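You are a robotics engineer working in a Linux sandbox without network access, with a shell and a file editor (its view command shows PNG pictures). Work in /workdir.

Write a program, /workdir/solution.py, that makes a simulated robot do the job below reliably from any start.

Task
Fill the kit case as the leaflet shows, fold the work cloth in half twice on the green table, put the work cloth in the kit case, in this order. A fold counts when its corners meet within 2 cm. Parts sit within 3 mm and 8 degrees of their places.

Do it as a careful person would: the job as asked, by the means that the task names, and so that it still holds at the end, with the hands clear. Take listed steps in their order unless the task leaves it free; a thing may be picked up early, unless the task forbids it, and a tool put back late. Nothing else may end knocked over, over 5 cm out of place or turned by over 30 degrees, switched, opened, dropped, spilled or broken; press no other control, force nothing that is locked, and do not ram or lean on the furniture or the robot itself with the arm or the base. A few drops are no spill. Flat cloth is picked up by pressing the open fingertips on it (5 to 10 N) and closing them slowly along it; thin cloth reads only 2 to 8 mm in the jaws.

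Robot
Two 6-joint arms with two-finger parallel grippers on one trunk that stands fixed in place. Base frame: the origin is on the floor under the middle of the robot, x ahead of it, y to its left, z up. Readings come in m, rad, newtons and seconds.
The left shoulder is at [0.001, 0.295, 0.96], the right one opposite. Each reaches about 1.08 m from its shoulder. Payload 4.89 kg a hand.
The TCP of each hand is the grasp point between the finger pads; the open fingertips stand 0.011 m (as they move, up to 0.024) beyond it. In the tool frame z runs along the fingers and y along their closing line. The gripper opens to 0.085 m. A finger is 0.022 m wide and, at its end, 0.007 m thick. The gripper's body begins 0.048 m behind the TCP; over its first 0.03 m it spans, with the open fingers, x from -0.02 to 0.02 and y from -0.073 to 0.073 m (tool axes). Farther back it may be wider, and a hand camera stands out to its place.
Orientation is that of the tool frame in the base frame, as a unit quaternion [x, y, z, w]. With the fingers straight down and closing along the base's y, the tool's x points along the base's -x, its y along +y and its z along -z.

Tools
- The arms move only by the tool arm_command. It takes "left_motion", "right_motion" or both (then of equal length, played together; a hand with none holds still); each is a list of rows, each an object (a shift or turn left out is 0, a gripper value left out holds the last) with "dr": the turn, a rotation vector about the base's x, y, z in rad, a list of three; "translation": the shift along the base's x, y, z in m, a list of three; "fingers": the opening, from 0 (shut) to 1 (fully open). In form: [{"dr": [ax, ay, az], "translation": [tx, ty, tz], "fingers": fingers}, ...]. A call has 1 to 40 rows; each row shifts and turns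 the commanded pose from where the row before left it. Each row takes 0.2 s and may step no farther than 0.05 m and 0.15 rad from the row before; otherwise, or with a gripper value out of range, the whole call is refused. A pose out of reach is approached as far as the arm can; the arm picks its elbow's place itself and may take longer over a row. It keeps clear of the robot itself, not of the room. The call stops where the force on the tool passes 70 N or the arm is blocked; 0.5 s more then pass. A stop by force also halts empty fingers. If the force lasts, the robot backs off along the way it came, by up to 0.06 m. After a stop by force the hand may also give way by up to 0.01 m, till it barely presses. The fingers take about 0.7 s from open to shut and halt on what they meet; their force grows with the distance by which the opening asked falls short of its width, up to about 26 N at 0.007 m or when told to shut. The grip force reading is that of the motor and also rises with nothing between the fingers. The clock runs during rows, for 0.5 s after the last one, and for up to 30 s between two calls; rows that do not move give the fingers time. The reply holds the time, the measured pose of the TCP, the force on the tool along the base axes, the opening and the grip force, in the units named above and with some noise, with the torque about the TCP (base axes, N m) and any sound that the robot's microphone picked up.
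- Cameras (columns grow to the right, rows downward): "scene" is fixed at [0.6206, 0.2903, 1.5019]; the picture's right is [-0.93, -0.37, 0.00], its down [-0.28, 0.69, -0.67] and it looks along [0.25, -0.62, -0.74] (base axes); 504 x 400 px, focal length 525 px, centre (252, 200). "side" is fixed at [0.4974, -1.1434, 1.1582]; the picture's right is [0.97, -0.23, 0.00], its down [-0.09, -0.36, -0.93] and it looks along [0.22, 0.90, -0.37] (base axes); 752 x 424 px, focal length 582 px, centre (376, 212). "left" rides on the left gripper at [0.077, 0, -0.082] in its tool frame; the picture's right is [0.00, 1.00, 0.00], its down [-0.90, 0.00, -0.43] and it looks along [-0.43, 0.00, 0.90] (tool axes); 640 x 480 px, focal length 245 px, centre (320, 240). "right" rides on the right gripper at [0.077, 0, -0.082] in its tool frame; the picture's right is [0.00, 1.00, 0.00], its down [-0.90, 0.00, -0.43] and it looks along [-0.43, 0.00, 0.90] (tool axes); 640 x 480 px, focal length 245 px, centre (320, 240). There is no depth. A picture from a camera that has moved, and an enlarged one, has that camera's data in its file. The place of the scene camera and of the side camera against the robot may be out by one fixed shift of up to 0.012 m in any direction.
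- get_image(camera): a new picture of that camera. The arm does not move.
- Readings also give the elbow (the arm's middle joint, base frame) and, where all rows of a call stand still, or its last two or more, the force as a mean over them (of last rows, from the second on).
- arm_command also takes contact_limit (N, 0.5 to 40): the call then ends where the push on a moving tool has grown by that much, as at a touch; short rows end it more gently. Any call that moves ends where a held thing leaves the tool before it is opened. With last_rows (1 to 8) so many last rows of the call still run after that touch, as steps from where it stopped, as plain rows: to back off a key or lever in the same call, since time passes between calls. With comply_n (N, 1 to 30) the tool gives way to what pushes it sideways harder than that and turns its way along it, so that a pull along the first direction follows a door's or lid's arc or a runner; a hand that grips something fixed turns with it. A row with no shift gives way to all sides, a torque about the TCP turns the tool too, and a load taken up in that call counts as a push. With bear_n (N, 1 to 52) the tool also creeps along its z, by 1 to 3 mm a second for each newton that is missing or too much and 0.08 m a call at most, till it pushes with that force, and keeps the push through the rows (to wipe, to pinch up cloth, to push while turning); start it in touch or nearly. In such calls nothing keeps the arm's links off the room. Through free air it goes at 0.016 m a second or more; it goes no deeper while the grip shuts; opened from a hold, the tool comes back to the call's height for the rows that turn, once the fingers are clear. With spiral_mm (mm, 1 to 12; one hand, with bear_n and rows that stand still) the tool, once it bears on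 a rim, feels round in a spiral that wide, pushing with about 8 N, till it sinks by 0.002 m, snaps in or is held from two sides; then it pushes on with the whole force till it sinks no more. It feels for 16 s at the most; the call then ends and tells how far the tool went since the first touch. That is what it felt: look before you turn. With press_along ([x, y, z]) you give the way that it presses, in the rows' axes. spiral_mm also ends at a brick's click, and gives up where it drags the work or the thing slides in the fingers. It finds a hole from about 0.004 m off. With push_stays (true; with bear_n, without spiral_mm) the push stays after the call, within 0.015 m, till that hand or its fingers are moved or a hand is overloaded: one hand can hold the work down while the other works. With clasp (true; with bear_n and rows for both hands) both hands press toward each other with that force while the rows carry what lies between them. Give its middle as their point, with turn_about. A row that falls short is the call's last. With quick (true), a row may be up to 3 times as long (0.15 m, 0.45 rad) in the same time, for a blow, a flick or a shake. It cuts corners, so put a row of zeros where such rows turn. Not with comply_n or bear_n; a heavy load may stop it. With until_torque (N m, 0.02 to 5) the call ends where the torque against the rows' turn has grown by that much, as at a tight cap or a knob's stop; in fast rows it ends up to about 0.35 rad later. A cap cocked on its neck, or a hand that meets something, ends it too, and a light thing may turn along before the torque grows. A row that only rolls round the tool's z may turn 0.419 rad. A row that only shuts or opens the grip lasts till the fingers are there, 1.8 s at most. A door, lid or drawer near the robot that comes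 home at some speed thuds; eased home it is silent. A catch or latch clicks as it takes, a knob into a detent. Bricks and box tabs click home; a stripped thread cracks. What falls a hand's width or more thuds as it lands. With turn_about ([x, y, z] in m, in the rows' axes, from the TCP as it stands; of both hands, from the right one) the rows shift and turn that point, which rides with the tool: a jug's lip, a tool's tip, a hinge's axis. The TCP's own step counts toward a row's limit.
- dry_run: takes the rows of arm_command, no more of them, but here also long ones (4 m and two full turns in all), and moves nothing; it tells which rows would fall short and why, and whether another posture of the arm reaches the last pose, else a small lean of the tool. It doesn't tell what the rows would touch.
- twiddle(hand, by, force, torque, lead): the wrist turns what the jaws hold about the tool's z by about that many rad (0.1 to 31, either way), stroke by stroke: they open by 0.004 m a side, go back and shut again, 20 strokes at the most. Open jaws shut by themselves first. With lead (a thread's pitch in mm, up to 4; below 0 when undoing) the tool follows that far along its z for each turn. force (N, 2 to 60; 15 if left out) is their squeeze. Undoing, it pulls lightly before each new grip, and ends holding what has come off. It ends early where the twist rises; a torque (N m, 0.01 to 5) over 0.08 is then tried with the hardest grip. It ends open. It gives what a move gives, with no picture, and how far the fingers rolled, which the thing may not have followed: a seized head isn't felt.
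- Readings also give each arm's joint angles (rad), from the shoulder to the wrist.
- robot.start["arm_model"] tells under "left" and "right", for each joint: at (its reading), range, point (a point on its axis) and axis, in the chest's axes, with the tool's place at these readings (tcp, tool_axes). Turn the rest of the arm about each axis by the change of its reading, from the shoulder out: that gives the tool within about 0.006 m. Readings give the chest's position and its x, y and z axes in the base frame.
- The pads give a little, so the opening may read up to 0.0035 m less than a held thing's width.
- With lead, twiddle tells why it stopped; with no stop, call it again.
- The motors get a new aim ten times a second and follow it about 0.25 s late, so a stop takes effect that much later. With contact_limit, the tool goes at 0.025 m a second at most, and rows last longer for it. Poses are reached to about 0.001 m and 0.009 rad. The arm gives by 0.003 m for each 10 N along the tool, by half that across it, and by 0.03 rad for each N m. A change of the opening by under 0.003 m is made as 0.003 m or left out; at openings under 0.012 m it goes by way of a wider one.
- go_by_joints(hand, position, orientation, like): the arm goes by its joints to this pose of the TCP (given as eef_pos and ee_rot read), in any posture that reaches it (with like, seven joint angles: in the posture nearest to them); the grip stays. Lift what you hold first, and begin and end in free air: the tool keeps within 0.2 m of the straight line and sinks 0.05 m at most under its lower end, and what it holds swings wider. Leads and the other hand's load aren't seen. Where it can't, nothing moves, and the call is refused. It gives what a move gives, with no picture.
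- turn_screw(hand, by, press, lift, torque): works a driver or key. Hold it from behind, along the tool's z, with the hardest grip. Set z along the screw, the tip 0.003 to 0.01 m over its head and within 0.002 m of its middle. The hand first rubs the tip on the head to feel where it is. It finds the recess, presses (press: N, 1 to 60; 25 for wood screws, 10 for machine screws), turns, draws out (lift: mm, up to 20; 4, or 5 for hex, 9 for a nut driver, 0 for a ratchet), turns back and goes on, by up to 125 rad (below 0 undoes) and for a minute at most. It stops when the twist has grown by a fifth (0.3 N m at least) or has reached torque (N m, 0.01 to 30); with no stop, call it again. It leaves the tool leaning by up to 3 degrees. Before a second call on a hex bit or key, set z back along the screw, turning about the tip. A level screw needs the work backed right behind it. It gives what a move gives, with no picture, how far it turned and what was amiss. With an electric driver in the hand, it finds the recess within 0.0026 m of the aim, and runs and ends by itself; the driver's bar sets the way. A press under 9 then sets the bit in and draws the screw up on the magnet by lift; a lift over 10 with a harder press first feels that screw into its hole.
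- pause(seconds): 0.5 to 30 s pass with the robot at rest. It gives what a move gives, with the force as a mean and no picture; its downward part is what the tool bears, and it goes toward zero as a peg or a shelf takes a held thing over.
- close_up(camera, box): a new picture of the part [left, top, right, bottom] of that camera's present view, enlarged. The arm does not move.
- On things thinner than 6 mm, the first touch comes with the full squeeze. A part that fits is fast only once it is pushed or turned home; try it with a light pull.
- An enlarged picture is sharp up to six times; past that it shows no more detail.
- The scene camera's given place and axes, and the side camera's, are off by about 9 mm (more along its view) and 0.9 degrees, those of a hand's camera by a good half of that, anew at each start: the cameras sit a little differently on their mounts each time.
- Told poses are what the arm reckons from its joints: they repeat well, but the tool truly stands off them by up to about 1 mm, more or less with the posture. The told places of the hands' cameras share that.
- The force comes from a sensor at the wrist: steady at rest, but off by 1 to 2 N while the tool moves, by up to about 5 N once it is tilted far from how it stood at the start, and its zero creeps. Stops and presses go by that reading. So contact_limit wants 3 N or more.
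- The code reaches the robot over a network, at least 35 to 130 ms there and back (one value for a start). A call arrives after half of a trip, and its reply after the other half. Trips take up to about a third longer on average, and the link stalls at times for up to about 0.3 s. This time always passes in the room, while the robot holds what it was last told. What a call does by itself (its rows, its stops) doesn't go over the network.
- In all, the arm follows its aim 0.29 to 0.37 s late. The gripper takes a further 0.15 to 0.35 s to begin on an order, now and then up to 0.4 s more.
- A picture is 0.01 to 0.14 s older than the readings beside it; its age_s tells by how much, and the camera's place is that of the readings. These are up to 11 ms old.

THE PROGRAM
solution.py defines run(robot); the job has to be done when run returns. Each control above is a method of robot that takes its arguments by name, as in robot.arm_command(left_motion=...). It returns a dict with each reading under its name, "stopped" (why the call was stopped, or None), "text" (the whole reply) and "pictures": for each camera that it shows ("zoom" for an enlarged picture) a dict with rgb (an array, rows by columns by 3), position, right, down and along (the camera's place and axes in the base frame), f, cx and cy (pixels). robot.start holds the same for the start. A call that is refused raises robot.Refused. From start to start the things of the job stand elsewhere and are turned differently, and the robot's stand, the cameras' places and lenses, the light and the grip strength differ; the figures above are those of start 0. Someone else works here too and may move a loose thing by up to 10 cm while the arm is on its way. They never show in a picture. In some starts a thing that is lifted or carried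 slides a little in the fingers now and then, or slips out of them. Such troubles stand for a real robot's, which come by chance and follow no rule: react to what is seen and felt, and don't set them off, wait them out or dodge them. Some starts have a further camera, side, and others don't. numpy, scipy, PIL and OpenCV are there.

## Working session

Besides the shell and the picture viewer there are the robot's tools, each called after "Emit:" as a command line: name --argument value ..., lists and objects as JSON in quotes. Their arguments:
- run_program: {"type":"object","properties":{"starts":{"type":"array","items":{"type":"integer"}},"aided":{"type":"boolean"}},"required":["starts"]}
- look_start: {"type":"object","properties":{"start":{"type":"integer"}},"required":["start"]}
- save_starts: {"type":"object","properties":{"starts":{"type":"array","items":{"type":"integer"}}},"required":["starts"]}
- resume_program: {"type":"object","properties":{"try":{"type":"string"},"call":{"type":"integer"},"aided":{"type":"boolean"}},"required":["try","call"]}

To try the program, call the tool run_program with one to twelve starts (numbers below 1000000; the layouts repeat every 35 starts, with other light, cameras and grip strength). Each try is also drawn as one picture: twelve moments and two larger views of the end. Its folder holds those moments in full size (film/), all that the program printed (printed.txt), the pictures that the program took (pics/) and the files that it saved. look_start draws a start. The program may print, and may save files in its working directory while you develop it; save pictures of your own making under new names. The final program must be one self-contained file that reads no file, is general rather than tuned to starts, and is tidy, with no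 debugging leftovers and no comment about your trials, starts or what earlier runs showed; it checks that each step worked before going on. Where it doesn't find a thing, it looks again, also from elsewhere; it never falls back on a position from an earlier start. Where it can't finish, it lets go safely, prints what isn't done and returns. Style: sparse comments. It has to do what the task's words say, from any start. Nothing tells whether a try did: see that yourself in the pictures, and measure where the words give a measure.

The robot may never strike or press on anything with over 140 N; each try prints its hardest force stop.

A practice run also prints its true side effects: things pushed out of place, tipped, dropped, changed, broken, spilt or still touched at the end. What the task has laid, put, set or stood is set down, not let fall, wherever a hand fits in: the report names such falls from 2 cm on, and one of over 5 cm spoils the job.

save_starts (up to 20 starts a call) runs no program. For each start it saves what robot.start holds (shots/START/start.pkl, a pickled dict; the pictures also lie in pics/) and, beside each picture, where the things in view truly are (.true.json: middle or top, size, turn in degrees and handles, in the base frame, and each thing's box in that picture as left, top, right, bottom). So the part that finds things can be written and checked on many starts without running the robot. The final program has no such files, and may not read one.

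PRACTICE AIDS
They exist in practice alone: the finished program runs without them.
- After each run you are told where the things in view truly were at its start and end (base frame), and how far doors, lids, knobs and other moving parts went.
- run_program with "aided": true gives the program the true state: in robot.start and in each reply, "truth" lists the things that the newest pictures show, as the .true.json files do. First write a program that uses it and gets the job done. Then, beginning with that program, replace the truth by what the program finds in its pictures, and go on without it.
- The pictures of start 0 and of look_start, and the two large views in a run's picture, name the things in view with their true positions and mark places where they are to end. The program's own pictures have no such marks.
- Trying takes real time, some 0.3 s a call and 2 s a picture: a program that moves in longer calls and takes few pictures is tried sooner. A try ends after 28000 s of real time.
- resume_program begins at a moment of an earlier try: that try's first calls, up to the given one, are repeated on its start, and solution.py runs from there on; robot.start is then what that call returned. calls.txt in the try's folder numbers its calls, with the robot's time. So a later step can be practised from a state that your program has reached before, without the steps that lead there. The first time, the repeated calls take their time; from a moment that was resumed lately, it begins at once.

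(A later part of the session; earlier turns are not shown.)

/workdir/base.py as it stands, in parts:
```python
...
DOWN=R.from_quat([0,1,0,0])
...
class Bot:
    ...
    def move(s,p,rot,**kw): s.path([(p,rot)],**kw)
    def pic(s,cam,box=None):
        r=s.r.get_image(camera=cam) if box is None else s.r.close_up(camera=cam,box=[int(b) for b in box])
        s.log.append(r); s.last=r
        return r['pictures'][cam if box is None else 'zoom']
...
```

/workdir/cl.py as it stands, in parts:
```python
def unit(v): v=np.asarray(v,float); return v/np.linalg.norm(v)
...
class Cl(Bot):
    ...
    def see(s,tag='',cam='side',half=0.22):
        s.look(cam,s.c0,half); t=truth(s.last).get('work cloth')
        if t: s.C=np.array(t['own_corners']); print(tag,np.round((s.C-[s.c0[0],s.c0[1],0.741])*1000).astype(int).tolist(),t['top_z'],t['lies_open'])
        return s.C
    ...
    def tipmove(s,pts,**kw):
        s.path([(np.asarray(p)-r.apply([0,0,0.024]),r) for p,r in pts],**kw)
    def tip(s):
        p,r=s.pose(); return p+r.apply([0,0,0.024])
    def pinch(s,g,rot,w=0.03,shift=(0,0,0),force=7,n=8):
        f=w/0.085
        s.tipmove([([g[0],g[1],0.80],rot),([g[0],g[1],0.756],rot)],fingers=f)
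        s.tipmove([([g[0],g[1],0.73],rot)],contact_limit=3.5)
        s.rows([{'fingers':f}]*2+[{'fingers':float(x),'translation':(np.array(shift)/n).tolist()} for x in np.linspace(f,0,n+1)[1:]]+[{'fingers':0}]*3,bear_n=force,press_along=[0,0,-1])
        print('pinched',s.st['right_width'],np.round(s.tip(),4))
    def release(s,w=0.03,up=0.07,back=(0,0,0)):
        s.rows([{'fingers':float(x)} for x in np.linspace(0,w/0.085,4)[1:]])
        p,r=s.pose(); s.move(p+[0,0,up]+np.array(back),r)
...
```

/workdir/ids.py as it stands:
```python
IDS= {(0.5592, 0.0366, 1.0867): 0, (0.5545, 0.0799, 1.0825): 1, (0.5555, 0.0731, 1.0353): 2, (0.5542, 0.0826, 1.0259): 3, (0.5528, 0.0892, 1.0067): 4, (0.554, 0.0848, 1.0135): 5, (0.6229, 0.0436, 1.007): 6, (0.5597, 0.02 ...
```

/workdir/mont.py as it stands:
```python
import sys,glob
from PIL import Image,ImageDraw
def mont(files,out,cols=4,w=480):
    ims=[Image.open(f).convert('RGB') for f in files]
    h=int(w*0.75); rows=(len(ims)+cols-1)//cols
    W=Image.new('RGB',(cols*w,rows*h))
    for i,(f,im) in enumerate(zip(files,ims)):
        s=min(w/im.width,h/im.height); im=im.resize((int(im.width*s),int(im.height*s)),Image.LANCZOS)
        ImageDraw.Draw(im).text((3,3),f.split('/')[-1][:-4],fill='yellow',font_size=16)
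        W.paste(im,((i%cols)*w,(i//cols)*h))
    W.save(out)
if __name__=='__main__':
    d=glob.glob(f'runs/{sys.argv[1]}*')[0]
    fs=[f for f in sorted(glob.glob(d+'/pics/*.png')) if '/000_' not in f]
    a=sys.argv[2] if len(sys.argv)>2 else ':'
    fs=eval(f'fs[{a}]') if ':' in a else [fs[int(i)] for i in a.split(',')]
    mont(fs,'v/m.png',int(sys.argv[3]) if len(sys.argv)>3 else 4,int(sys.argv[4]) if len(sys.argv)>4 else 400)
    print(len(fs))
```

Emit:
run_program --starts '[3,12,22,10]' --aided true

```text
start 3: the program ran to its end; ended at 38 s after 27 calls; force stops 0; side effects: none; picture: runs/005_start3/film.png
truly, at the start (base frame, m): kit case middle [0.789, -0.151, 0.755], turned -95.0 degrees; amber bead tube middle [0.804, 0.019, 0.772], turned -90.0 degrees; rose kit spool middle [0.74, 0.019, 0.766], turned -90.0 degrees; mint kit spool middle [0.804, 0.085, 0.766], turned -90.0 degrees; blue bead tube middle [0.74, 0.085, 0.772], turned -90.0 degrees; clasp tin middle [0.668, 0.021, 0.759], turned -90.0 degrees; needle case middle [0.862, 0.019, 0.77], turned -90.0 degrees; glue stick middle [0.862, 0.085, 0.775], turned -90.0 degrees; wax block middle [0.668, 0.088, 0.76], turned 0.0 degrees; work cloth middle [0.748, -0.417, 0.741], its own corners [[0.607, -0.289, 0.741], [0.619, -0.549, 0.741], [0.881, -0.54, 0.741], [0.869, -0.28, 0.741]], 100% lying open; green table top [0.9, 0.005, 0.74], turned -90.0 degrees; kit case top [0.853, -0.157, 0.746], turned -95.0 degrees; goods tray middle [0.758, 0.052, 0.746], turned -90.0 degrees; calculator middle [0.45, -0.73, 0.81], turned 174.0 degrees; rubber stamp middle [0.48, -0.85, 0.839], turned -172.0 degrees; teal t-shirt middle [0.758, 0.367, 0.762], its own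 corners (two of the hem, then the upper outer ends) [[0.706, 0.36, 0.745], [0.725, 0.368, 0.742], [0.795, 0.309, 0.741], [0.673, 0.445, 0.741]], the middle of its top edge [0.805, 0.411, 0.742], 23% lying open
truly, at the end (base frame, m): kit case middle [0.789, -0.151, 0.755], turned -95.0 degrees; amber bead tube middle [0.804, 0.019, 0.772], turned -90.0 degrees; rose kit spool middle [0.74, 0.019, 0.766], turned -90.0 degrees; mint kit spool middle [0.804, 0.085, 0.766], turned -90.0 degrees; blue bead tube middle [0.74, 0.085, 0.772], turned -90.0 degrees; clasp tin middle [0.668, 0.021, 0.759], turned -90.0 degrees; needle case middle [0.862, 0.019, 0.77], turned -90.0 degrees; glue stick middle [0.862, 0.085, 0.775], turned -90.0 degrees; wax block middle [0.668, 0.088, 0.76], turned 0.0 degrees; work cloth middle [0.676, -0.369, 0.742], its own corners [[0.541, -0.344, 0.682], [0.665, -0.543, 0.741], [0.839, -0.362, 0.741], [0.641, -0.278, 0.752]], 79% lying open; green table top [0.9, 0.005, 0.74], turned -90.0 degrees; kit case top [0.853, -0.157, 0.746], turned -95.0 degrees; teal t-shirt middle [0.758, 0.367, 0.762], its own corners (two of the hem, then the upper outer ends) [[0.706, 0.36, 0.745], [0.725, 0.368, 0.742], [0.795, 0.309, 0.741], [0.673, 0.445, 0.741]], the middle of its top edge [0.805, 0.411, 0.742], 23% lying open
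pinched 0.0019 [ 0.8475 -0.3042  0.7412]
pinch [[-133, 131, 0], [-122, -130, 0], [141, -122, 0], [109, 117, -1]] 0.749 1.0
mid [[-201, 106, -2], [-92, -130, 0], [147, -20, 0], [-6, 114, 95]] 0.851 0.86
end [[-205, 71, -60], [-79, -128, 0], [93, 56, 0], [-115, 116, 9]] 0.766 0.77
rel [[-202, 71, -60], [-79, -128, 0], [95, 57, 0], [-110, 120, 21]] 0.768 0.77
pinched 0.0 [ 0.8083 -0.3686  0.7411]
pinch [[-204, 71, -59], [-79, -128, 0], [69, 48, -1], [-102, 136, 11]] 0.776 0.77
mid [[-203, 71, -59], [-79, -128, 0], [95, 53, 0], [-103, 136, 11]] 0.776 0.79
end [[-203, 71, -59], [-79, -128, 0], [95, 53, 0], [-103, 136, 11]] 0.776 0.79
rel [[-203, 71, -59], [-79, -128, 0], [95, 53, 0], [-103, 136, 11]] 0.776 0.79

start 12: the program ran to its end; ended at 41 s after 27 calls; force stops 0; side effects: none; picture: runs/005_start12/film.png
truly, at the start (base frame, m): kit case middle [0.752, -0.158, 0.755], turned -93.0 degrees; amber bead tube middle [0.836, 0.016, 0.772], turned -85.0 degrees; rose kit spool middle [0.772, 0.011, 0.766], turned -85.0 degrees; mint kit spool middle [0.83, 0.082, 0.766], turned -85.0 degrees; blue bead tube middle [0.766, 0.076, 0.772], turned -85.0 degrees; clasp tin middle [0.7, 0.006, 0.759], turned -85.0 degrees; needle case middle [0.893, 0.021, 0.77], turned -85.0 degrees; glue stick middle [0.888, 0.087, 0.775], turned -85.0 degrees; wax block middle [0.694, 0.072, 0.76], turned 5.0 degrees; work cloth middle [0.707, -0.404, 0.741], its own corners [[0.573, -0.269, 0.741], [0.571, -0.529, 0.741], [0.834, -0.535, 0.741], [0.836, -0.274, 0.741]], 100% lying open; green table top [0.9, 0.005, 0.74], turned -90.0 degrees; kit case top [0.816, -0.161, 0.746], turned -93.0 degrees; goods tray middle [0.787, 0.045, 0.746], turned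 -85.0 degrees; teal t-shirt middle [0.757, 0.367, 0.762], its own corners (two of the hem, then the upper outer ends) [[0.706, 0.36, 0.745], [0.725, 0.369, 0.742], [0.795, 0.31, 0.741], [0.673, 0.445, 0.741]], the middle of its top edge [0.805, 0.411, 0.742], 23% lying open; calculator middle [0.45, -0.73, 0.81], turned 174.0 degrees
truly, at the end (base frame, m): kit case middle [0.752, -0.158, 0.755], turned -93.0 degrees; amber bead tube middle [0.836, 0.016, 0.772], turned -85.0 degrees; rose kit spool middle [0.772, 0.011, 0.766], turned -85.0 degrees; mint kit spool middle [0.83, 0.082, 0.766], turned -85.0 degrees; blue bead tube middle [0.766, 0.076, 0.772], turned -85.0 degrees; clasp tin middle [0.7, 0.006, 0.759], turned -85.0 degrees; needle case middle [0.893, 0.021, 0.77], turned -85.0 degrees; glue stick middle [0.888, 0.087, 0.775], turned -85.0 degrees; wax block middle [0.694, 0.072, 0.76], turned 5.0 degrees; work cloth middle [0.635, -0.376, 0.74], its own corners [[0.554, -0.311, 0.656], [0.597, -0.54, 0.741], [0.774, -0.406, 0.741], [0.59, -0.273, 0.745]], 64% lying open; green table top [0.9, 0.005, 0.74], turned -90.0 degrees; kit case top [0.816, -0.161, 0.746], turned -93.0 degrees; teal t-shirt middle [0.757, 0.367, 0.762], its own corners (two of the hem, then the upper outer ends) [[0.706, 0.36, 0.745], [0.725, 0.369, 0.742], [0.795, 0.31, 0.741], [0.673, 0.445, 0.741]], the middle of its top edge [0.805, 0.411, 0.742], 23% lying open; calculator middle [0.45, -0.73, 0.81], turned 174.0 degrees
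pinched 0.0024 [ 0.8123 -0.297   0.7415]
pinch [[-125, 138, 0], [-127, -122, 0], [136, -128, 0], [115, 110, -1]] 0.749 1.0
mid [[-168, 115, -28], [-112, -136, 0], [139, -65, 11], [0, 115, 45]] 0.801 0.88
end [[-150, 91, -85], [-106, -138, 0], [77, -1, 0], [-111, 121, 4]] 0.768 0.64
rel [[-149, 91, -85], [-106, -138, 0], [77, -1, 0], [-107, 129, 8]] 0.767 0.64
pinched 0.0015 [ 0.7467 -0.4052  0.7415]
pinch [[-149, 91, -85], [-106, -138, 0], [50, -3, -1], [-113, 129, 4]] 0.765 0.63
mid [[-149, 91, -85], [-106, -138, 0], [71, -4, 0], [-113, 129, 4]] 0.765 0.64
end [[-149, 91, -85], [-106, -138, 0], [71, -4, 0], [-113, 129, 4]] 0.765 0.64
rel [[-149, 91, -85], [-106, -138, 0], [71, -4, 0], [-113, 129, 4]] 0.765 0.64

start 22: the program ran to its end; ended at 43 s after 27 calls; force stops 0; side effects: none; picture: runs/005_start22/film.png
truly, at the start (base frame, m): kit case middle [0.765, -0.159, 0.755], turned -87.0 degrees; amber bead tube middle [0.819, 0.011, 0.772], turned -96.0 degrees; rose kit spool middle [0.755, 0.017, 0.766], turned -96.0 degrees; mint kit spool middle [0.826, 0.076, 0.766], turned -96.0 degrees; blue bead tube middle [0.762, 0.083, 0.772], turned -96.0 degrees; clasp tin middle [0.684, 0.025, 0.759], turned -96.0 degrees; needle case middle [0.877, 0.005, 0.77], turned -96.0 degrees; glue stick middle [0.883, 0.07, 0.775], turned -96.0 degrees; wax block middle [0.691, 0.092, 0.76], turned -6.0 degrees; work cloth middle [0.714, -0.411, 0.741], its own corners [[0.575, -0.28, 0.741], [0.583, -0.54, 0.741], [0.845, -0.536, 0.741], [0.838, -0.276, 0.741]], 100% lying open; green table top [0.9, 0.005, 0.74], turned -90.0 degrees; kit case top [0.829, -0.156, 0.746], turned -87.0 degrees; goods tray middle [0.777, 0.048, 0.746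], turned -96.0 degrees; teal t-shirt middle [0.758, 0.367, 0.762], its own corners (two of the hem, then the upper outer ends) [[0.706, 0.36, 0.745], [0.725, 0.368, 0.742], [0.795, 0.309, 0.741], [0.673, 0.445, 0.741]], the middle of its top edge [0.805, 0.411, 0.742], 23% lying open
truly, at the end (base frame, m): kit case middle [0.765, -0.159, 0.755], turned -87.0 degrees; amber bead tube middle [0.819, 0.011, 0.772], turned -96.0 degrees; rose kit spool middle [0.755, 0.017, 0.766], turned -96.0 degrees; mint kit spool middle [0.826, 0.076, 0.766], turned -96.0 degrees; blue bead tube middle [0.762, 0.083, 0.772], turned -96.0 degrees; clasp tin middle [0.684, 0.025, 0.759], turned -96.0 degrees; needle case middle [0.877, 0.005, 0.77], turned -96.0 degrees; glue stick middle [0.883, 0.07, 0.775], turned -96.0 degrees; wax block middle [0.691, 0.092, 0.76], turned -6.0 degrees; work cloth middle [0.643, -0.424, 0.744], its own corners [[0.571, -0.286, 0.741], [0.577, -0.546, 0.741], [0.637, -0.545, 0.759], [0.64, -0.309, 0.744]], 51% lying open; green table top [0.9, 0.005, 0.74], turned -90.0 degrees; kit case top [0.829, -0.156, 0.746], turned -87.0 degrees; teal t-shirt middle [0.758, 0.367, 0.762], its own corners (two of the hem, then the upper outer ends) [[0.706, 0.36, 0.745], [0.725, 0.368, 0.742], [0.795, 0.309, 0.741], [0.673, 0.445, 0.741]], the middle of its top edge [0.805, 0.411, 0.742], 23% lying open
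pinched 0.002 [ 0.8125 -0.2912  0.7418]
pinch [[-130, 133, 0], [-124, -127, 0], [139, -121, 0], [102, 131, 1]] 0.752 1.0
mid [[-144, 130, 0], [-112, -129, 0], [119, -35, 0], [-10, 128, 102]] 0.854 0.73
end [[-146, 130, 0], [-111, -128, 0], [74, -11, 0], [-120, 128, 12]] 0.769 0.58
rel [[-146, 130, 0], [-111, -128, 0], [74, -11, 0], [-134, 126, 10]] 0.769 0.58
pinched 0.0017 [ 0.7517 -0.4194  0.742 ]
pinch [[-146, 130, 0], [-111, -128, 0], [54, -14, 0], [-132, 125, 7]] 0.764 0.57
mid [[-146, 130, 0], [-112, -128, 0], [-18, -63, 92], [-83, 119, 3]] 0.847 0.5
end [[-139, 122, 0], [-133, -138, 0], [-82, -116, 9], [-69, 98, 3]] 0.761 0.5
rel [[-139, 122, 0], [-133, -138, 0], [-73, -137, 18], [-70, 99, 3]] 0.761 0.51

start 10: the program ran to its end; ended at 40 s after 27 calls; force stops 0; side effects: none; picture: runs/005_start10/film.png
truly, at the start (base frame, m): kit case middle [0.78, -0.146, 0.755], turned -93.0 degrees; amber bead tube middle [0.801, 0.017, 0.772], turned -90.0 degrees; rose kit spool middle [0.737, 0.017, 0.766], turned -90.0 degrees; mint kit spool middle [0.801, 0.083, 0.766], turned -90.0 degrees; blue bead tube middle [0.737, 0.083, 0.772], turned -90.0 degrees; clasp tin middle [0.665, 0.018, 0.759], turned -90.0 degrees; needle case middle [0.859, 0.017, 0.77], turned -90.0 degrees; glue stick middle [0.859, 0.083, 0.775], turned -90.0 degrees; wax block middle [0.665, 0.085, 0.76], turned 0.0 degrees; work cloth middle [0.735, -0.424, 0.741], its own corners [[0.613, -0.277, 0.741], [0.589, -0.536, 0.741], [0.85, -0.564, 0.741], [0.874, -0.305, 0.741]], 100% lying open; green table top [0.9, 0.005, 0.74], turned -90.0 degrees; kit case top [0.844, -0.15, 0.746], turned -93.0 degrees; goods tray middle [0.755, 0.05, 0.746],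 turned -90.0 degrees; teal t-shirt middle [0.757, 0.367, 0.762], its own corners (two of the hem, then the upper outer ends) [[0.706, 0.36, 0.745], [0.725, 0.369, 0.742], [0.795, 0.31, 0.741], [0.673, 0.445, 0.741]], the middle of its top edge [0.805, 0.411, 0.742], 23% lying open
truly, at the end (base frame, m): kit case middle [0.78, -0.146, 0.755], turned -93.0 degrees; amber bead tube middle [0.801, 0.017, 0.772], turned -90.0 degrees; rose kit spool middle [0.737, 0.017, 0.766], turned -90.0 degrees; mint kit spool middle [0.801, 0.083, 0.766], turned -90.0 degrees; blue bead tube middle [0.737, 0.083, 0.772], turned -90.0 degrees; clasp tin middle [0.665, 0.018, 0.759], turned -90.0 degrees; needle case middle [0.859, 0.017, 0.77], turned -90.0 degrees; glue stick middle [0.859, 0.083, 0.775], turned -90.0 degrees; wax block middle [0.665, 0.085, 0.76], turned 0.0 degrees; work cloth middle [0.682, -0.395, 0.744], its own corners [[0.586, -0.272, 0.741], [0.603, -0.531, 0.741], [0.793, -0.455, 0.741], [0.622, -0.278, 0.751]], 60% lying open; green table top [0.9, 0.005, 0.74], turned -90.0 degrees; kit case top [0.844, -0.15, 0.746], turned -93.0 degrees; teal t-shirt middle [0.757, 0.367, 0.762], its own corners (two of the hem, then the upper outer ends) [[0.706, 0.36, 0.745], [0.725, 0.369, 0.742], [0.795, 0.31, 0.741], [0.673, 0.445, 0.741]], the middle of its top edge [0.805, 0.411, 0.742], 23% lying open; calculator middle [0.45, -0.73, 0.81], turned 174.0 degrees
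pinched 0.0024 [ 0.846  -0.3175  0.7415]
pinch [[-114, 147, 0], [-136, -112, 0], [126, -134, 0], [116, 113, 2]] 0.75 1.0
mid [[-124, 146, 0], [-133, -115, 0], [116, -82, 0], [4, 126, 53]] 0.8 0.78
end [[-146, 148, 0], [-129, -111, 0], [64, -34, 0], [-103, 138, 13]] 0.772 0.6
rel [[-146, 148, 0], [-129, -111, 0], [64, -34, 0], [-112, 142, 10]] 0.772 0.6
pinched 0.0 [ 0.7645 -0.4479  0.7414]
pinch [[-146, 148, 0], [-129, -111, 0], [43, -31, 0], [-108, 142, 9]] 0.771 0.59
mid [[-146, 148, 0], [-129, -111, 0], [62, -35, 0], [-110, 142, 10]] 0.771 0.6
end [[-146, 148, 0], [-129, -111, 0], [62, -35, 0], [-110, 142, 10]] 0.771 0.6
rel [[-146, 148, 0], [-129, -111, 0], [62, -35, 0], [-110, 142, 10]] 0.771 0.6
```

```bash
cd /workdir; ls runs; for d in runs/00[5-8]*; do echo $d; cat $d/printed.txt | cut -c1-200; done
```

```text
003_start0
004_start3
005_start10
005_start12
005_start22
005_start3
runs/005_start10
pinched 0.0024 [ 0.846  -0.3175  0.7415]
pinch [[-114, 147, 0], [-136, -112, 0], [126, -134, 0], [116, 113, 2]] 0.75 1.0
mid [[-124, 146, 0], [-133, -115, 0], [116, -82, 0], [4, 126, 53]] 0.8 0.78
end [[-146, 148, 0], [-129, -111, 0], [64, -34, 0], [-103, 138, 13]] 0.772 0.6
rel [[-146, 148, 0], [-129, -111, 0], [64, -34, 0], [-112, 142, 10]] 0.772 0.6
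pinched 0.0 [ 0.7645 -0.4479  0.7414]
pinch [[-146, 148, 0], [-129, -111, 0], [43, -31, 0], [-108, 142, 9]] 0.771 0.59
mid [[-146, 148, 0], [-129, -111, 0], [62, -35, 0], [-110, 142, 10]] 0.771 0.6
end [[-146, 148, 0], [-129, -111, 0], [62, -35, 0], [-110, 142, 10]] 0.771 0.6
rel [[-146, 148, 0], [-129, -111, 0], [62, -35, 0], [-110, 142, 10]] 0.771 0.6
runs/005_start12
pinched 0.0024 [ 0.8123 -0.297   0.7415]
pinch [[-125, 138, 0], [-127, -122, 0], [136, -128, 0], [115, 110, -1]] 0.749 1.0
mid [[-168, 115, -28], [-112, -136, 0], [139, -65, 11], [0, 115, 45]] 0.801 0.88
end [[-150, 91, -85], [-106, -138, 0], [77, -1, 0], [-111, 121, 4]] 0.768 0.64
rel [[-149, 91, -85], [-106, -138, 0], [77, -1, 0], [-107, 129, 8]] 0.767 0.64
pinched 0.0015 [ 0.7467 -0.4052  0.7415]
pinch [[-149, 91, -85], [-106, -138, 0], [50, -3, -1], [-113, 129, 4]] 0.765 0.63
mid [[-149, 91, -85], [-106, -138, 0], [71, -4, 0], [-113, 129, 4]] 0.765 0.64
end [[-149, 91, -85], [-106, -138, 0], [71, -4, 0], [-113, 129, 4]] 0.765 0.64
rel [[-149, 91, -85], [-106, -138, 0], [71, -4, 0], [-113, 129, 4]] 0.765 0.64
runs/005_start22
pinched 0.002 [ 0.8125 -0.2912  0.7418]
pinch [[-130, 133, 0], [-124, -127, 0], [139, -121, 0], [102, 131, 1]] 0.752 1.0
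mid [[-144, 130, 0], [-112, -129, 0], [119, -35, 0], [-10, 128, 102]] 0.854 0.73
end [[-146, 130, 0], [-111, -128, 0], [74, -11, 0], [-120, 128, 12]] 0.769 0.58
rel [[-146, 130, 0], [-111, -128, 0], [74, -11, 0], [-134, 126, 10]] 0.769 0.58
pinched 0.0017 [ 0.7517 -0.4194  0.742 ]
pinch [[-146, 130, 0], [-111, -128, 0], [54, -14, 0], [-132, 125, 7]] 0.764 0.57
mid [[-146, 130, 0], [-112, -128, 0], [-18, -63, 92], [-83, 119, 3]] 0.847 0.5
end [[-139, 122, 0], [-133, -138, 0], [-82, -116, 9], [-69, 98, 3]] 0.761 0.5
rel [[-139, 122, 0], [-133, -138, 0], [-73, -137, 18], [-70, 99, 3]] 0.761 0.51
runs/005_start3
pinched 0.0019 [ 0.8475 -0.3042  0.7412]
pinch [[-133, 131, 0], [-122, -130, 0], [141, -122, 0], [109, 117, -1]] 0.749 1.0
mid [[-201, 106, -2], [-92, -130, 0], [147, -20, 0], [-6, 114, 95]] 0.851 0.86
end [[-205, 71, -60], [-79, -128, 0], [93, 56, 0], [-115, 116, 9]] 0.766 0.77
rel [[-202, 71, -60], [-79, -128, 0], [95, 57, 0], [-110, 120, 21]] 0.768 0.77
pinched 0.0 [ 0.8083 -0.3686  0.7411]
pinch [[-204, 71, -59], [-79, -128, 0], [69, 48, -1], [-102, 136, 11]] 0.776 0.77
mid [[-203, 71, -59], [-79, -128, 0], [95, 53, 0], [-103, 136, 11]] 0.776 0.79
end [[-203, 71, -59], [-79, -128, 0], [95, 53, 0], [-103, 136, 11]] 0.776 0.79
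rel [[-203, 71, -59], [-79, -128, 0], [95, 53, 0], [-103, 136, 11]] 0.776 0.79
```

```bash
cd /workdir; python3 -c "
from mont import *
fs=[]
for n,idx in ((22,[0,1,3,4,6,8,9]),(3,[1,3,4]),(10,[1,4])):
    f=[f for f in sorted(glob.glob(f'runs/005_start{n}/pics/*.png')) if '/000_' not in f]
    fs+=[f[i] for i in idx]
mont(fs,'v/m.png',4,400)"
```

```text
(no output)
```

View /workdir/v/m.png

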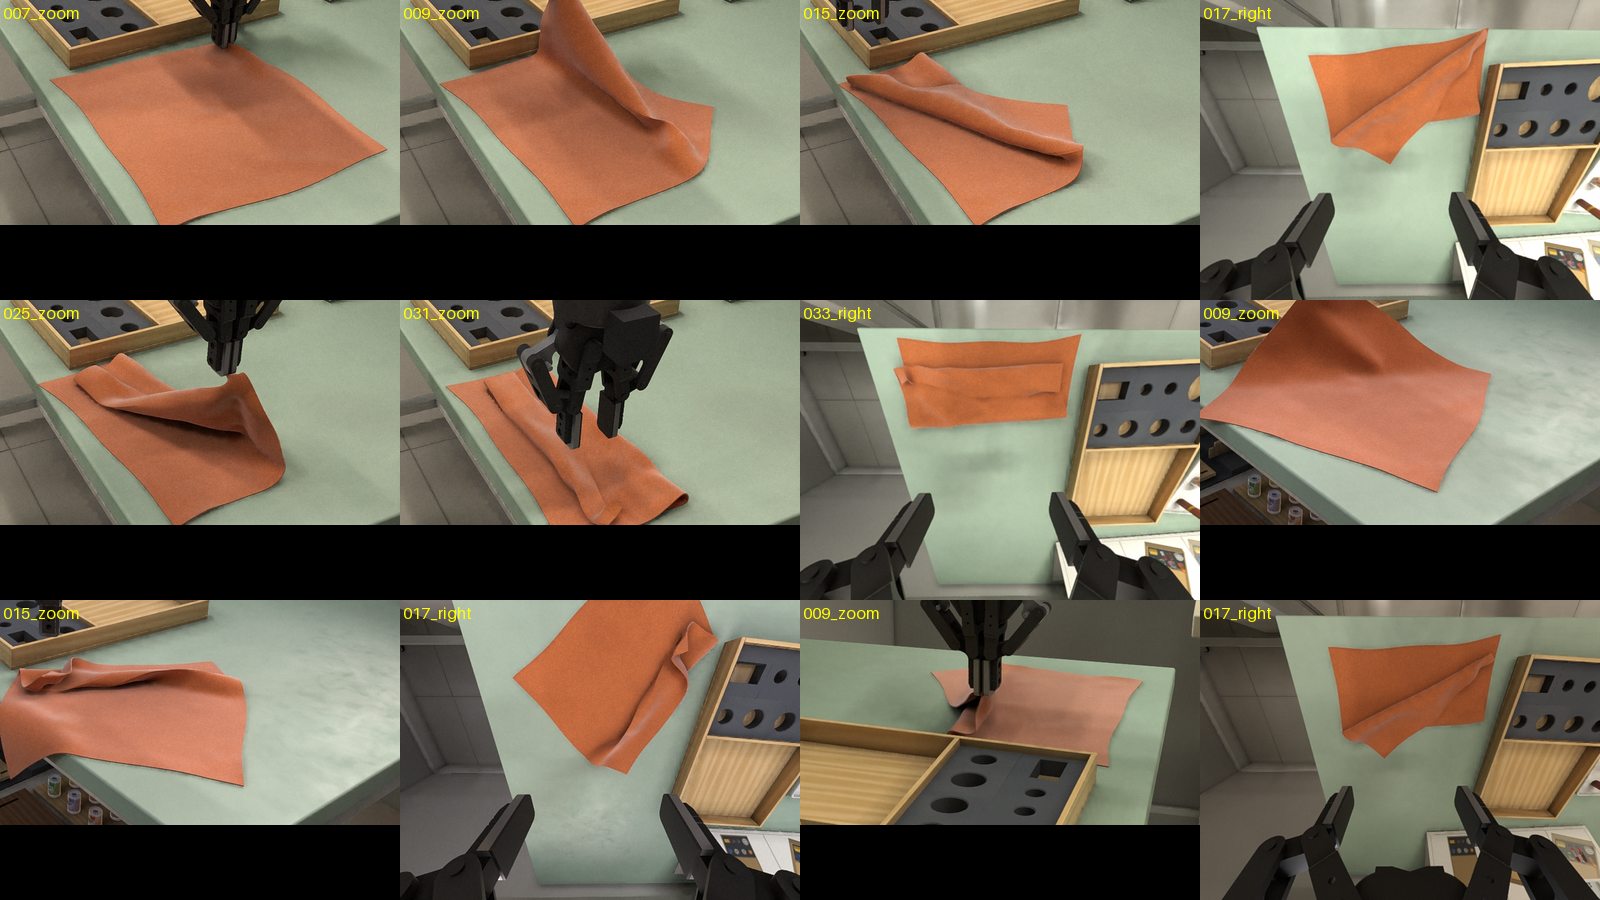

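```bash
cd /workdir; which gcc cc clang g++; cat >> cl.py <<'E'
def lean(rot,u,a):
    # gripper body leans toward u by a
    return R.from_rotvec(np.cross([0,0,1],u)*a)*rot
E
cat > e3.py <<'E'
def run(robot):
    b=Cl(robot); n=b.n
    b.move([0.5,0.3,1.05],DOWN,hand='left')
    C=b.C.copy(); c=b.c0
    V={4:dict(h=0.10,w=0.035,m=0.008,ramp=0.8),7:dict(h=0.065,w=0.035,m=0.008,ramp=0.5),6:dict(h=0.04,w=0.035,m=0.008,ramp=0.3),24:dict(h=0.065,w=0.06,m=0.008,ramp=0.5)}[n]
    A=(C[0]+C[3])/2; B=(C[1]+C[2])/2; u=unit(B-A); L=np.linalg.norm(B-A)
    w=V['w']; g=A+u*(V['m']+w/2)
    rot=b.rot(u)
    b.pinch(g,rot,w,shift=u*w/2*0.9)
    b.see('pinch')
    p0=b.tip(); e=B-u*(V['m']+w*0.9); D=(e-p0)@u
    ts=np.linspace(0,1,21)[1:]
    def pt(t):
        z=min(V['h'],t*D*1.1,(1-t)*D*0.9+0.015)
        p=p0+u*D*t; p[2]=0.741+z
        return p,lean(rot,u,np.radians(55)*min(1,t/V['ramp']))
    for k in range(4):
        b.tipmove([pt(t) for t in ts[5*k:5*k+5]]); b.see('q%d'%k)
    b.release(back=u*0.03); b.see('rel')
    b.move([c[0]+0.0,c[1],0.93],DOWN,fingers=1); b.pic('right')
E
cat > m2.py <<'E'
from mont import *
import os
r=sys.argv[1]; ns=sys.argv[2].split(','); idx=[int(i) for i in sys.argv[3].split(',')]
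fs=[]
for n in ns:
    f=[f for f in sorted(glob.glob(f'runs/{r}_start{n}/pics/*.png')) if '/000_' not in f]
    fs+=[f[min(i,len(f)-1)] for i in idx]
mont(fs,'v/m.png',int(sys.argv[5]) if len(sys.argv)>5 else len(idx),int(sys.argv[4]) if len(sys.argv)>4 else 320)
E
cat base.py ids.py cl.py e3.py > solution.py
```

```text
which: no gcc in (/usr/local/sbin:/usr/local/bin:/usr/sbin:/usr/bin:/sbin:/bin)
which: no cc in (/usr/local/sbin:/usr/local/bin:/usr/sbin:/usr/bin:/sbin:/bin)
which: no clang in (/usr/local/sbin:/usr/local/bin:/usr/sbin:/usr/bin:/sbin:/bin)
which: no g++ in (/usr/local/sbin:/usr/local/bin:/usr/sbin:/usr/bin:/sbin:/bin)
```

Emit:
run_program --starts '[4,7,6,24]' --aided true

```text
start 4: the program ran to its end; ended at 25 s after 18 calls; force stops 0; side effects: none; picture: runs/006_start4/film.png
truly, at the start (base frame, m): kit case middle [0.748, -0.143, 0.755], turned -92.0 degrees; amber bead tube middle [0.801, 0.017, 0.772], turned -90.0 degrees; rose kit spool middle [0.737, 0.017, 0.766], turned -90.0 degrees; mint kit spool middle [0.801, 0.083, 0.766], turned -90.0 degrees; blue bead tube middle [0.737, 0.083, 0.772], turned -90.0 degrees; clasp tin middle [0.665, 0.018, 0.759], turned -90.0 degrees; needle case middle [0.859, 0.017, 0.77], turned -90.0 degrees; glue stick middle [0.859, 0.083, 0.775], turned -90.0 degrees; wax block middle [0.665, 0.085, 0.76], turned 0.0 degrees; work cloth middle [0.775, -0.455, 0.741], its own corners [[0.651, -0.31, 0.741], [0.631, -0.569, 0.741], [0.892, -0.593, 0.741], [0.913, -0.334, 0.741]], 100% lying open; green table top [0.9, 0.005, 0.74], turned -90.0 degrees; kit case top [0.812, -0.145, 0.746], turned -92.0 degrees; goods tray middle [0.755, 0.05, 0.746], turned -90.0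 degrees; calculator middle [0.45, -0.73, 0.81], turned 174.0 degrees; teal t-shirt middle [0.757, 0.367, 0.762], its own corners (two of the hem, then the upper outer ends) [[0.706, 0.36, 0.745], [0.725, 0.369, 0.742], [0.795, 0.31, 0.741], [0.673, 0.445, 0.741]], the middle of its top edge [0.805, 0.411, 0.742], 23% lying open
truly, at the end (base frame, m): kit case middle [0.748, -0.143, 0.755], turned -92.0 degrees; amber bead tube middle [0.801, 0.017, 0.772], turned -90.0 degrees; rose kit spool middle [0.737, 0.017, 0.766], turned -90.0 degrees; mint kit spool middle [0.801, 0.083, 0.766], turned -90.0 degrees; blue bead tube middle [0.737, 0.083, 0.772], turned -90.0 degrees; clasp tin middle [0.665, 0.018, 0.759], turned -90.0 degrees; needle case middle [0.859, 0.017, 0.77], turned -90.0 degrees; glue stick middle [0.859, 0.083, 0.775], turned -90.0 degrees; wax block middle [0.665, 0.085, 0.76], turned 0.0 degrees; work cloth middle [0.769, -0.51, 0.745], its own corners [[0.705, -0.458, 0.755], [0.631, -0.563, 0.741], [0.892, -0.59, 0.741], [0.798, -0.456, 0.748]], 51% lying open; green table top [0.9, 0.005, 0.74], turned -90.0 degrees; kit case top [0.812, -0.145, 0.746], turned -92.0 degrees; teal t-shirt middle [0.757, 0.367, 0.762], its own corners (two of the hem, then the upper outer ends) [[0.706, 0.36, 0.745], [0.725, 0.369, 0.742], [0.795, 0.31, 0.741], [0.673, 0.445, 0.741]], the middle of its top edge [0.805, 0.411, 0.742], 23% lying open; kit leaflet middle [1.064, -0.139, 0.873], turned -94.0 degrees; calculator middle [0.45, -0.73, 0.81], turned 174.0 degrees
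pinched 0.0024 [ 0.7791 -0.3637  0.7416]
pinch [[-107, 148, 0], [-141, -111, 0], [120, -136, 0], [131, 122, 0]] 0.755 0.98
q0 [[-60, 122, 0], [-141, -111, 0], [120, -136, 0], [87, 105, 0]] 0.798 0.85
q1 [[-62, 34, 15], [-141, -111, 0], [120, -136, 0], [29, 8, 3]] 0.846 0.59
q2 [[-55, 25, 2], [-141, -111, 0], [120, -136, 0], [29, 10, 0]] 0.81 0.58
q3 [[-66, -5, 14], [-141, -111, 0], [120, -136, 0], [26, -3, 7]] 0.771 0.51
rel [[-67, -7, 14], [-141, -111, 0], [120, -138, 0], [26, -5, 7]] 0.766 0.51

start 7: the program ran to its end; ended at 22 s after 18 calls; force stops 0; side effects: none; picture: runs/006_start7/film.png
truly, at the start (base frame, m): kit case middle [0.765, -0.241, 0.755], turned -90.0 degrees; amber bead tube middle [0.801, -0.083, 0.772], turned -90.0 degrees; rose kit spool middle [0.737, -0.083, 0.766], turned -90.0 degrees; mint kit spool middle [0.801, -0.017, 0.766], turned -90.0 degrees; blue bead tube middle [0.737, -0.017, 0.772], turned -90.0 degrees; clasp tin middle [0.665, -0.082, 0.759], turned -90.0 degrees; needle case middle [0.859, -0.083, 0.77], turned -90.0 degrees; glue stick middle [0.859, -0.017, 0.775], turned -90.0 degrees; wax block middle [0.665, -0.015, 0.76], turned 0.0 degrees; work cloth middle [0.761, -0.551, 0.741], its own corners [[0.627, -0.415, 0.741], [0.624, -0.675, 0.741], [0.887, -0.682, 0.741], [0.89, -0.421, 0.741]], 100% lying open; green table top [0.9, -0.095, 0.74], turned -90.0 degrees; kit case top [0.829, -0.241, 0.746], turned -90.0 degrees; goods tray middle [0.755, -0.05, 0.746], turned -90.0 degrees; teal t-shirt middle [0.757, 0.267, 0.762], its own corners (two of the hem, then the upper outer ends) [[0.706, 0.26, 0.745], [0.725, 0.268, 0.742], [0.795, 0.209, 0.741], [0.673, 0.345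, 0.741]], the middle of its top edge [0.805, 0.311, 0.742], 23% lying open
truly, at the end (base frame, m): kit case middle [0.765, -0.241, 0.755], turned -90.0 degrees; amber bead tube middle [0.801, -0.083, 0.772], turned -90.0 degrees; rose kit spool middle [0.737, -0.083, 0.766], turned -90.0 degrees; mint kit spool middle [0.801, -0.017, 0.766], turned -90.0 degrees; blue bead tube middle [0.737, -0.017, 0.772], turned -90.0 degrees; clasp tin middle [0.665, -0.082, 0.759], turned -90.0 degrees; needle case middle [0.859, -0.083, 0.77], turned -90.0 degrees; glue stick middle [0.859, -0.017, 0.775], turned -90.0 degrees; wax block middle [0.665, -0.015, 0.76], turned 0.0 degrees; work cloth middle [0.759, -0.608, 0.744], its own corners [[0.666, -0.572, 0.754], [0.624, -0.669, 0.741], [0.887, -0.678, 0.741], [0.799, -0.551, 0.754]], 51% lying open; green table top [0.9, -0.095, 0.74], turned -90.0 degrees; kit case top [0.829, -0.241, 0.746], turned -90.0 degrees; teal t-shirt middle [0.757, 0.267, 0.762], its own corners (two of the hem, then the upper outer ends) [[0.706, 0.26, 0.745], [0.725, 0.268, 0.742], [0.795, 0.209, 0.741], [0.673, 0.345, 0.741]], the middle of its top edge [0.805, 0.311, 0.742], 23% lying open; kit leaflet middle [1.081, -0.292, 0.873], turned -96.0 degrees; calculator middle [0.45, -0.83, 0.81], turned 174.0 degrees
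pinched 0.0023 [ 0.7589 -0.4586  0.7417]
pinch [[-116, 141, 0], [-133, -120, 0], [129, -129, 0], [125, 131, 0]] 0.755 0.98
q0 [[-62, 111, 0], [-133, -120, 0], [129, -129, 0], [81, 108, 0]] 0.798 0.83
q1 [[-75, 42, 0], [-133, -119, 0], [129, -129, 0], [44, 58, 0]] 0.816 0.66
q2 [[-75, 17, 16], [-133, -119, 0], [129, -129, 0], [41, 28, 0]] 0.809 0.58
q3 [[-87, -22, 14], [-133, -120, 0], [130, -129, 0], [43, -2, 14]] 0.769 0.51
rel [[-91, -24, 13], [-133, -121, 0], [130, -130, 0], [42, -3, 13]] 0.764 0.51

start 6: the program ran to its end; ended at 25 s after 18 calls; force stops 0; side effects: none; picture: runs/006_start6/film.png
truly, at the start (base frame, m): kit case middle [0.791, -0.212, 0.755], turned -98.0 degrees; amber bead tube middle [0.816, -0.031, 0.772], turned -91.0 degrees; rose kit spool middle [0.752, -0.03, 0.766], turned -91.0 degrees; mint kit spool middle [0.817, 0.035, 0.766], turned -91.0 degrees; blue bead tube middle [0.753, 0.036, 0.772], turned -91.0 degrees; clasp tin middle [0.68, -0.027, 0.759], turned -91.0 degrees; needle case middle [0.874, -0.032, 0.77], turned -91.0 degrees; glue stick middle [0.875, 0.034, 0.775], turned -91.0 degrees; wax block middle [0.681, 0.04, 0.76], turned -1.0 degrees; work cloth middle [0.766, -0.481, 0.741], its own corners [[0.633, -0.345, 0.741], [0.629, -0.605, 0.741], [0.892, -0.613, 0.741], [0.896, -0.352, 0.741]], 100% lying open; green table top [0.9, -0.045, 0.74], turned -90.0 degrees; kit case top [0.854, -0.221, 0.746], turned -98.0 degrees; goods tray middle [0.77, 0.003, 0.746], turned -91.0 degrees; teal t-shirt middle [0.757, 0.317, 0.762], its own corners (two of the hem, then the upper outer ends) [[0.706, 0.31, 0.745], [0.725, 0.319, 0.742], [0.795, 0.26, 0.741], [0.673, 0.395,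 0.741]], the middle of its top edge [0.805, 0.361, 0.742], 23% lying open; calculator middle [0.45, -0.78, 0.81], turned 174.0 degrees
truly, at the end (base frame, m): kit case middle [0.791, -0.212, 0.755], turned -98.0 degrees; amber bead tube middle [0.816, -0.031, 0.772], turned -91.0 degrees; rose kit spool middle [0.752, -0.03, 0.766], turned -91.0 degrees; mint kit spool middle [0.817, 0.035, 0.766], turned -91.0 degrees; blue bead tube middle [0.753, 0.036, 0.772], turned -91.0 degrees; clasp tin middle [0.68, -0.027, 0.759], turned -91.0 degrees; needle case middle [0.874, -0.032, 0.77], turned -91.0 degrees; glue stick middle [0.875, 0.034, 0.775], turned -91.0 degrees; wax block middle [0.681, 0.04, 0.76], turned -1.0 degrees; work cloth middle [0.765, -0.541, 0.744], its own corners [[0.655, -0.515, 0.749], [0.629, -0.602, 0.741], [0.892, -0.611, 0.741], [0.823, -0.485, 0.755]], 51% lying open; green table top [0.9, -0.045, 0.74], turned -90.0 degrees; kit case top [0.854, -0.221, 0.746], turned -98.0 degrees; teal t-shirt middle [0.757, 0.317, 0.762], its own corners (two of the hem, then the upper outer ends) [[0.706, 0.31, 0.745], [0.725, 0.319, 0.742], [0.795, 0.26, 0.741], [0.673, 0.395, 0.741]], the middle of its top edge [0.805, 0.361, 0.742], 23% lying open
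pinched 0.002 [ 0.7653 -0.389   0.7419]
pinch [[-117, 139, 0], [-133, -122, 0], [130, -131, 0], [126, 129, 0]] 0.755 0.99
q0 [[-75, 116, 0], [-133, -122, 0], [130, -131, 0], [87, 111, 0]] 0.785 0.86
q1 [[-101, 50, 0], [-133, -122, 0], [130, -131, 0], [60, 77, 0]] 0.791 0.71
q2 [[-99, 13, 15], [-133, -122, 0], [130, -131, 0], [60, 33, 0]] 0.792 0.61
q3 [[-101, -27, 13], [-133, -122, 0], [130, -131, 0], [60, -4, 13]] 0.768 0.51
rel [[-107, -36, 8], [-133, -123, 0], [130, -132, 0], [60, -6, 14]] 0.761 0.51

start 24: the program ran to its end; ended at 23 s after 18 calls; force stops 0; side effects: none; picture: runs/006_start24/film.png
truly, at the start (base frame, m): kit case middle [0.745, -0.19, 0.755], turned -92.0 degrees; amber bead tube middle [0.801, -0.033, 0.772], turned -90.0 degrees; rose kit spool middle [0.737, -0.033, 0.766], turned -90.0 degrees; mint kit spool middle [0.801, 0.033, 0.766], turned -90.0 degrees; blue bead tube middle [0.737, 0.033, 0.772], turned -90.0 degrees; clasp tin middle [0.665, -0.032, 0.759], turned -90.0 degrees; needle case middle [0.859, -0.033, 0.77], turned -90.0 degrees; glue stick middle [0.859, 0.033, 0.775], turned -90.0 degrees; wax block middle [0.665, 0.035, 0.76], turned 0.0 degrees; work cloth middle [0.76, -0.513, 0.741], its own corners [[0.627, -0.376, 0.741], [0.623, -0.636, 0.741], [0.885, -0.644, 0.741], [0.89, -0.384, 0.741]], 100% lying open; green table top [0.9, -0.045, 0.74], turned -90.0 degrees; kit case top [0.809, -0.193, 0.746], turned -92.0 degrees; goods tray middle [0.755, 0.0, 0.746], turned -90.0 degrees; teal t-shirt middle [0.758, 0.317, 0.762], its own corners (two of the hem, then the upper outer ends) [[0.706, 0.31, 0.745], [0.725, 0.318, 0.742], [0.795, 0.259, 0.741], [0.673, 0.395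, 0.741]], the middle of its top edge [0.805, 0.361, 0.742], 23% lying open
truly, at the end (base frame, m): kit case middle [0.745, -0.19, 0.755], turned -92.0 degrees; amber bead tube middle [0.801, -0.033, 0.772], turned -90.0 degrees; rose kit spool middle [0.737, -0.033, 0.766], turned -90.0 degrees; mint kit spool middle [0.801, 0.033, 0.766], turned -90.0 degrees; blue bead tube middle [0.737, 0.033, 0.772], turned -90.0 degrees; clasp tin middle [0.665, -0.032, 0.759], turned -90.0 degrees; needle case middle [0.859, -0.033, 0.77], turned -90.0 degrees; glue stick middle [0.859, 0.033, 0.775], turned -90.0 degrees; wax block middle [0.665, 0.035, 0.76], turned 0.0 degrees; work cloth middle [0.757, -0.565, 0.745], its own corners [[0.68, -0.502, 0.751], [0.623, -0.632, 0.741], [0.886, -0.64, 0.741], [0.805, -0.487, 0.741]], 51% lying open; green table top [0.9, -0.045, 0.74], turned -90.0 degrees; kit case top [0.809, -0.193, 0.746], turned -92.0 degrees; teal t-shirt middle [0.758, 0.317, 0.762], its own corners (two of the hem, then the upper outer ends) [[0.706, 0.31, 0.745], [0.725, 0.318, 0.742], [0.795, 0.259, 0.741], [0.673, 0.395, 0.741]], the middle of its top edge [0.805, 0.361, 0.742], 23% lying open; calculator middle [0.45, -0.78, 0.81], turned 174.0 degrees
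pinched 0.0032 [ 0.7572 -0.4452  0.7418]
pinch [[-101, 138, 0], [-133, -121, 0], [129, -129, 0], [112, 128, 0]] 0.758 0.92
q0 [[-54, 111, 0], [-133, -121, 0], [129, -130, 0], [74, 108, 0]] 0.788 0.81
q1 [[-83, 32, 0], [-133, -121, 0], [129, -130, 0], [34, 50, 0]] 0.82 0.62
q2 [[-74, 25, 0], [-133, -121, 0], [129, -130, 0], [36, 36, 0]] 0.8 0.58
q3 [[-74, 10, 4], [-133, -121, 0], [129, -130, 0], [49, 22, 0]] 0.774 0.51
rel [[-76, 8, 10], [-133, -122, 0], [130, -130, 0], [49, 23, 0]] 0.768 0.51
```

```bash
cd /workdir; python3 m2.py 006 4,7,6,24 1,2,3,4,6
```

```text
(no output)
```

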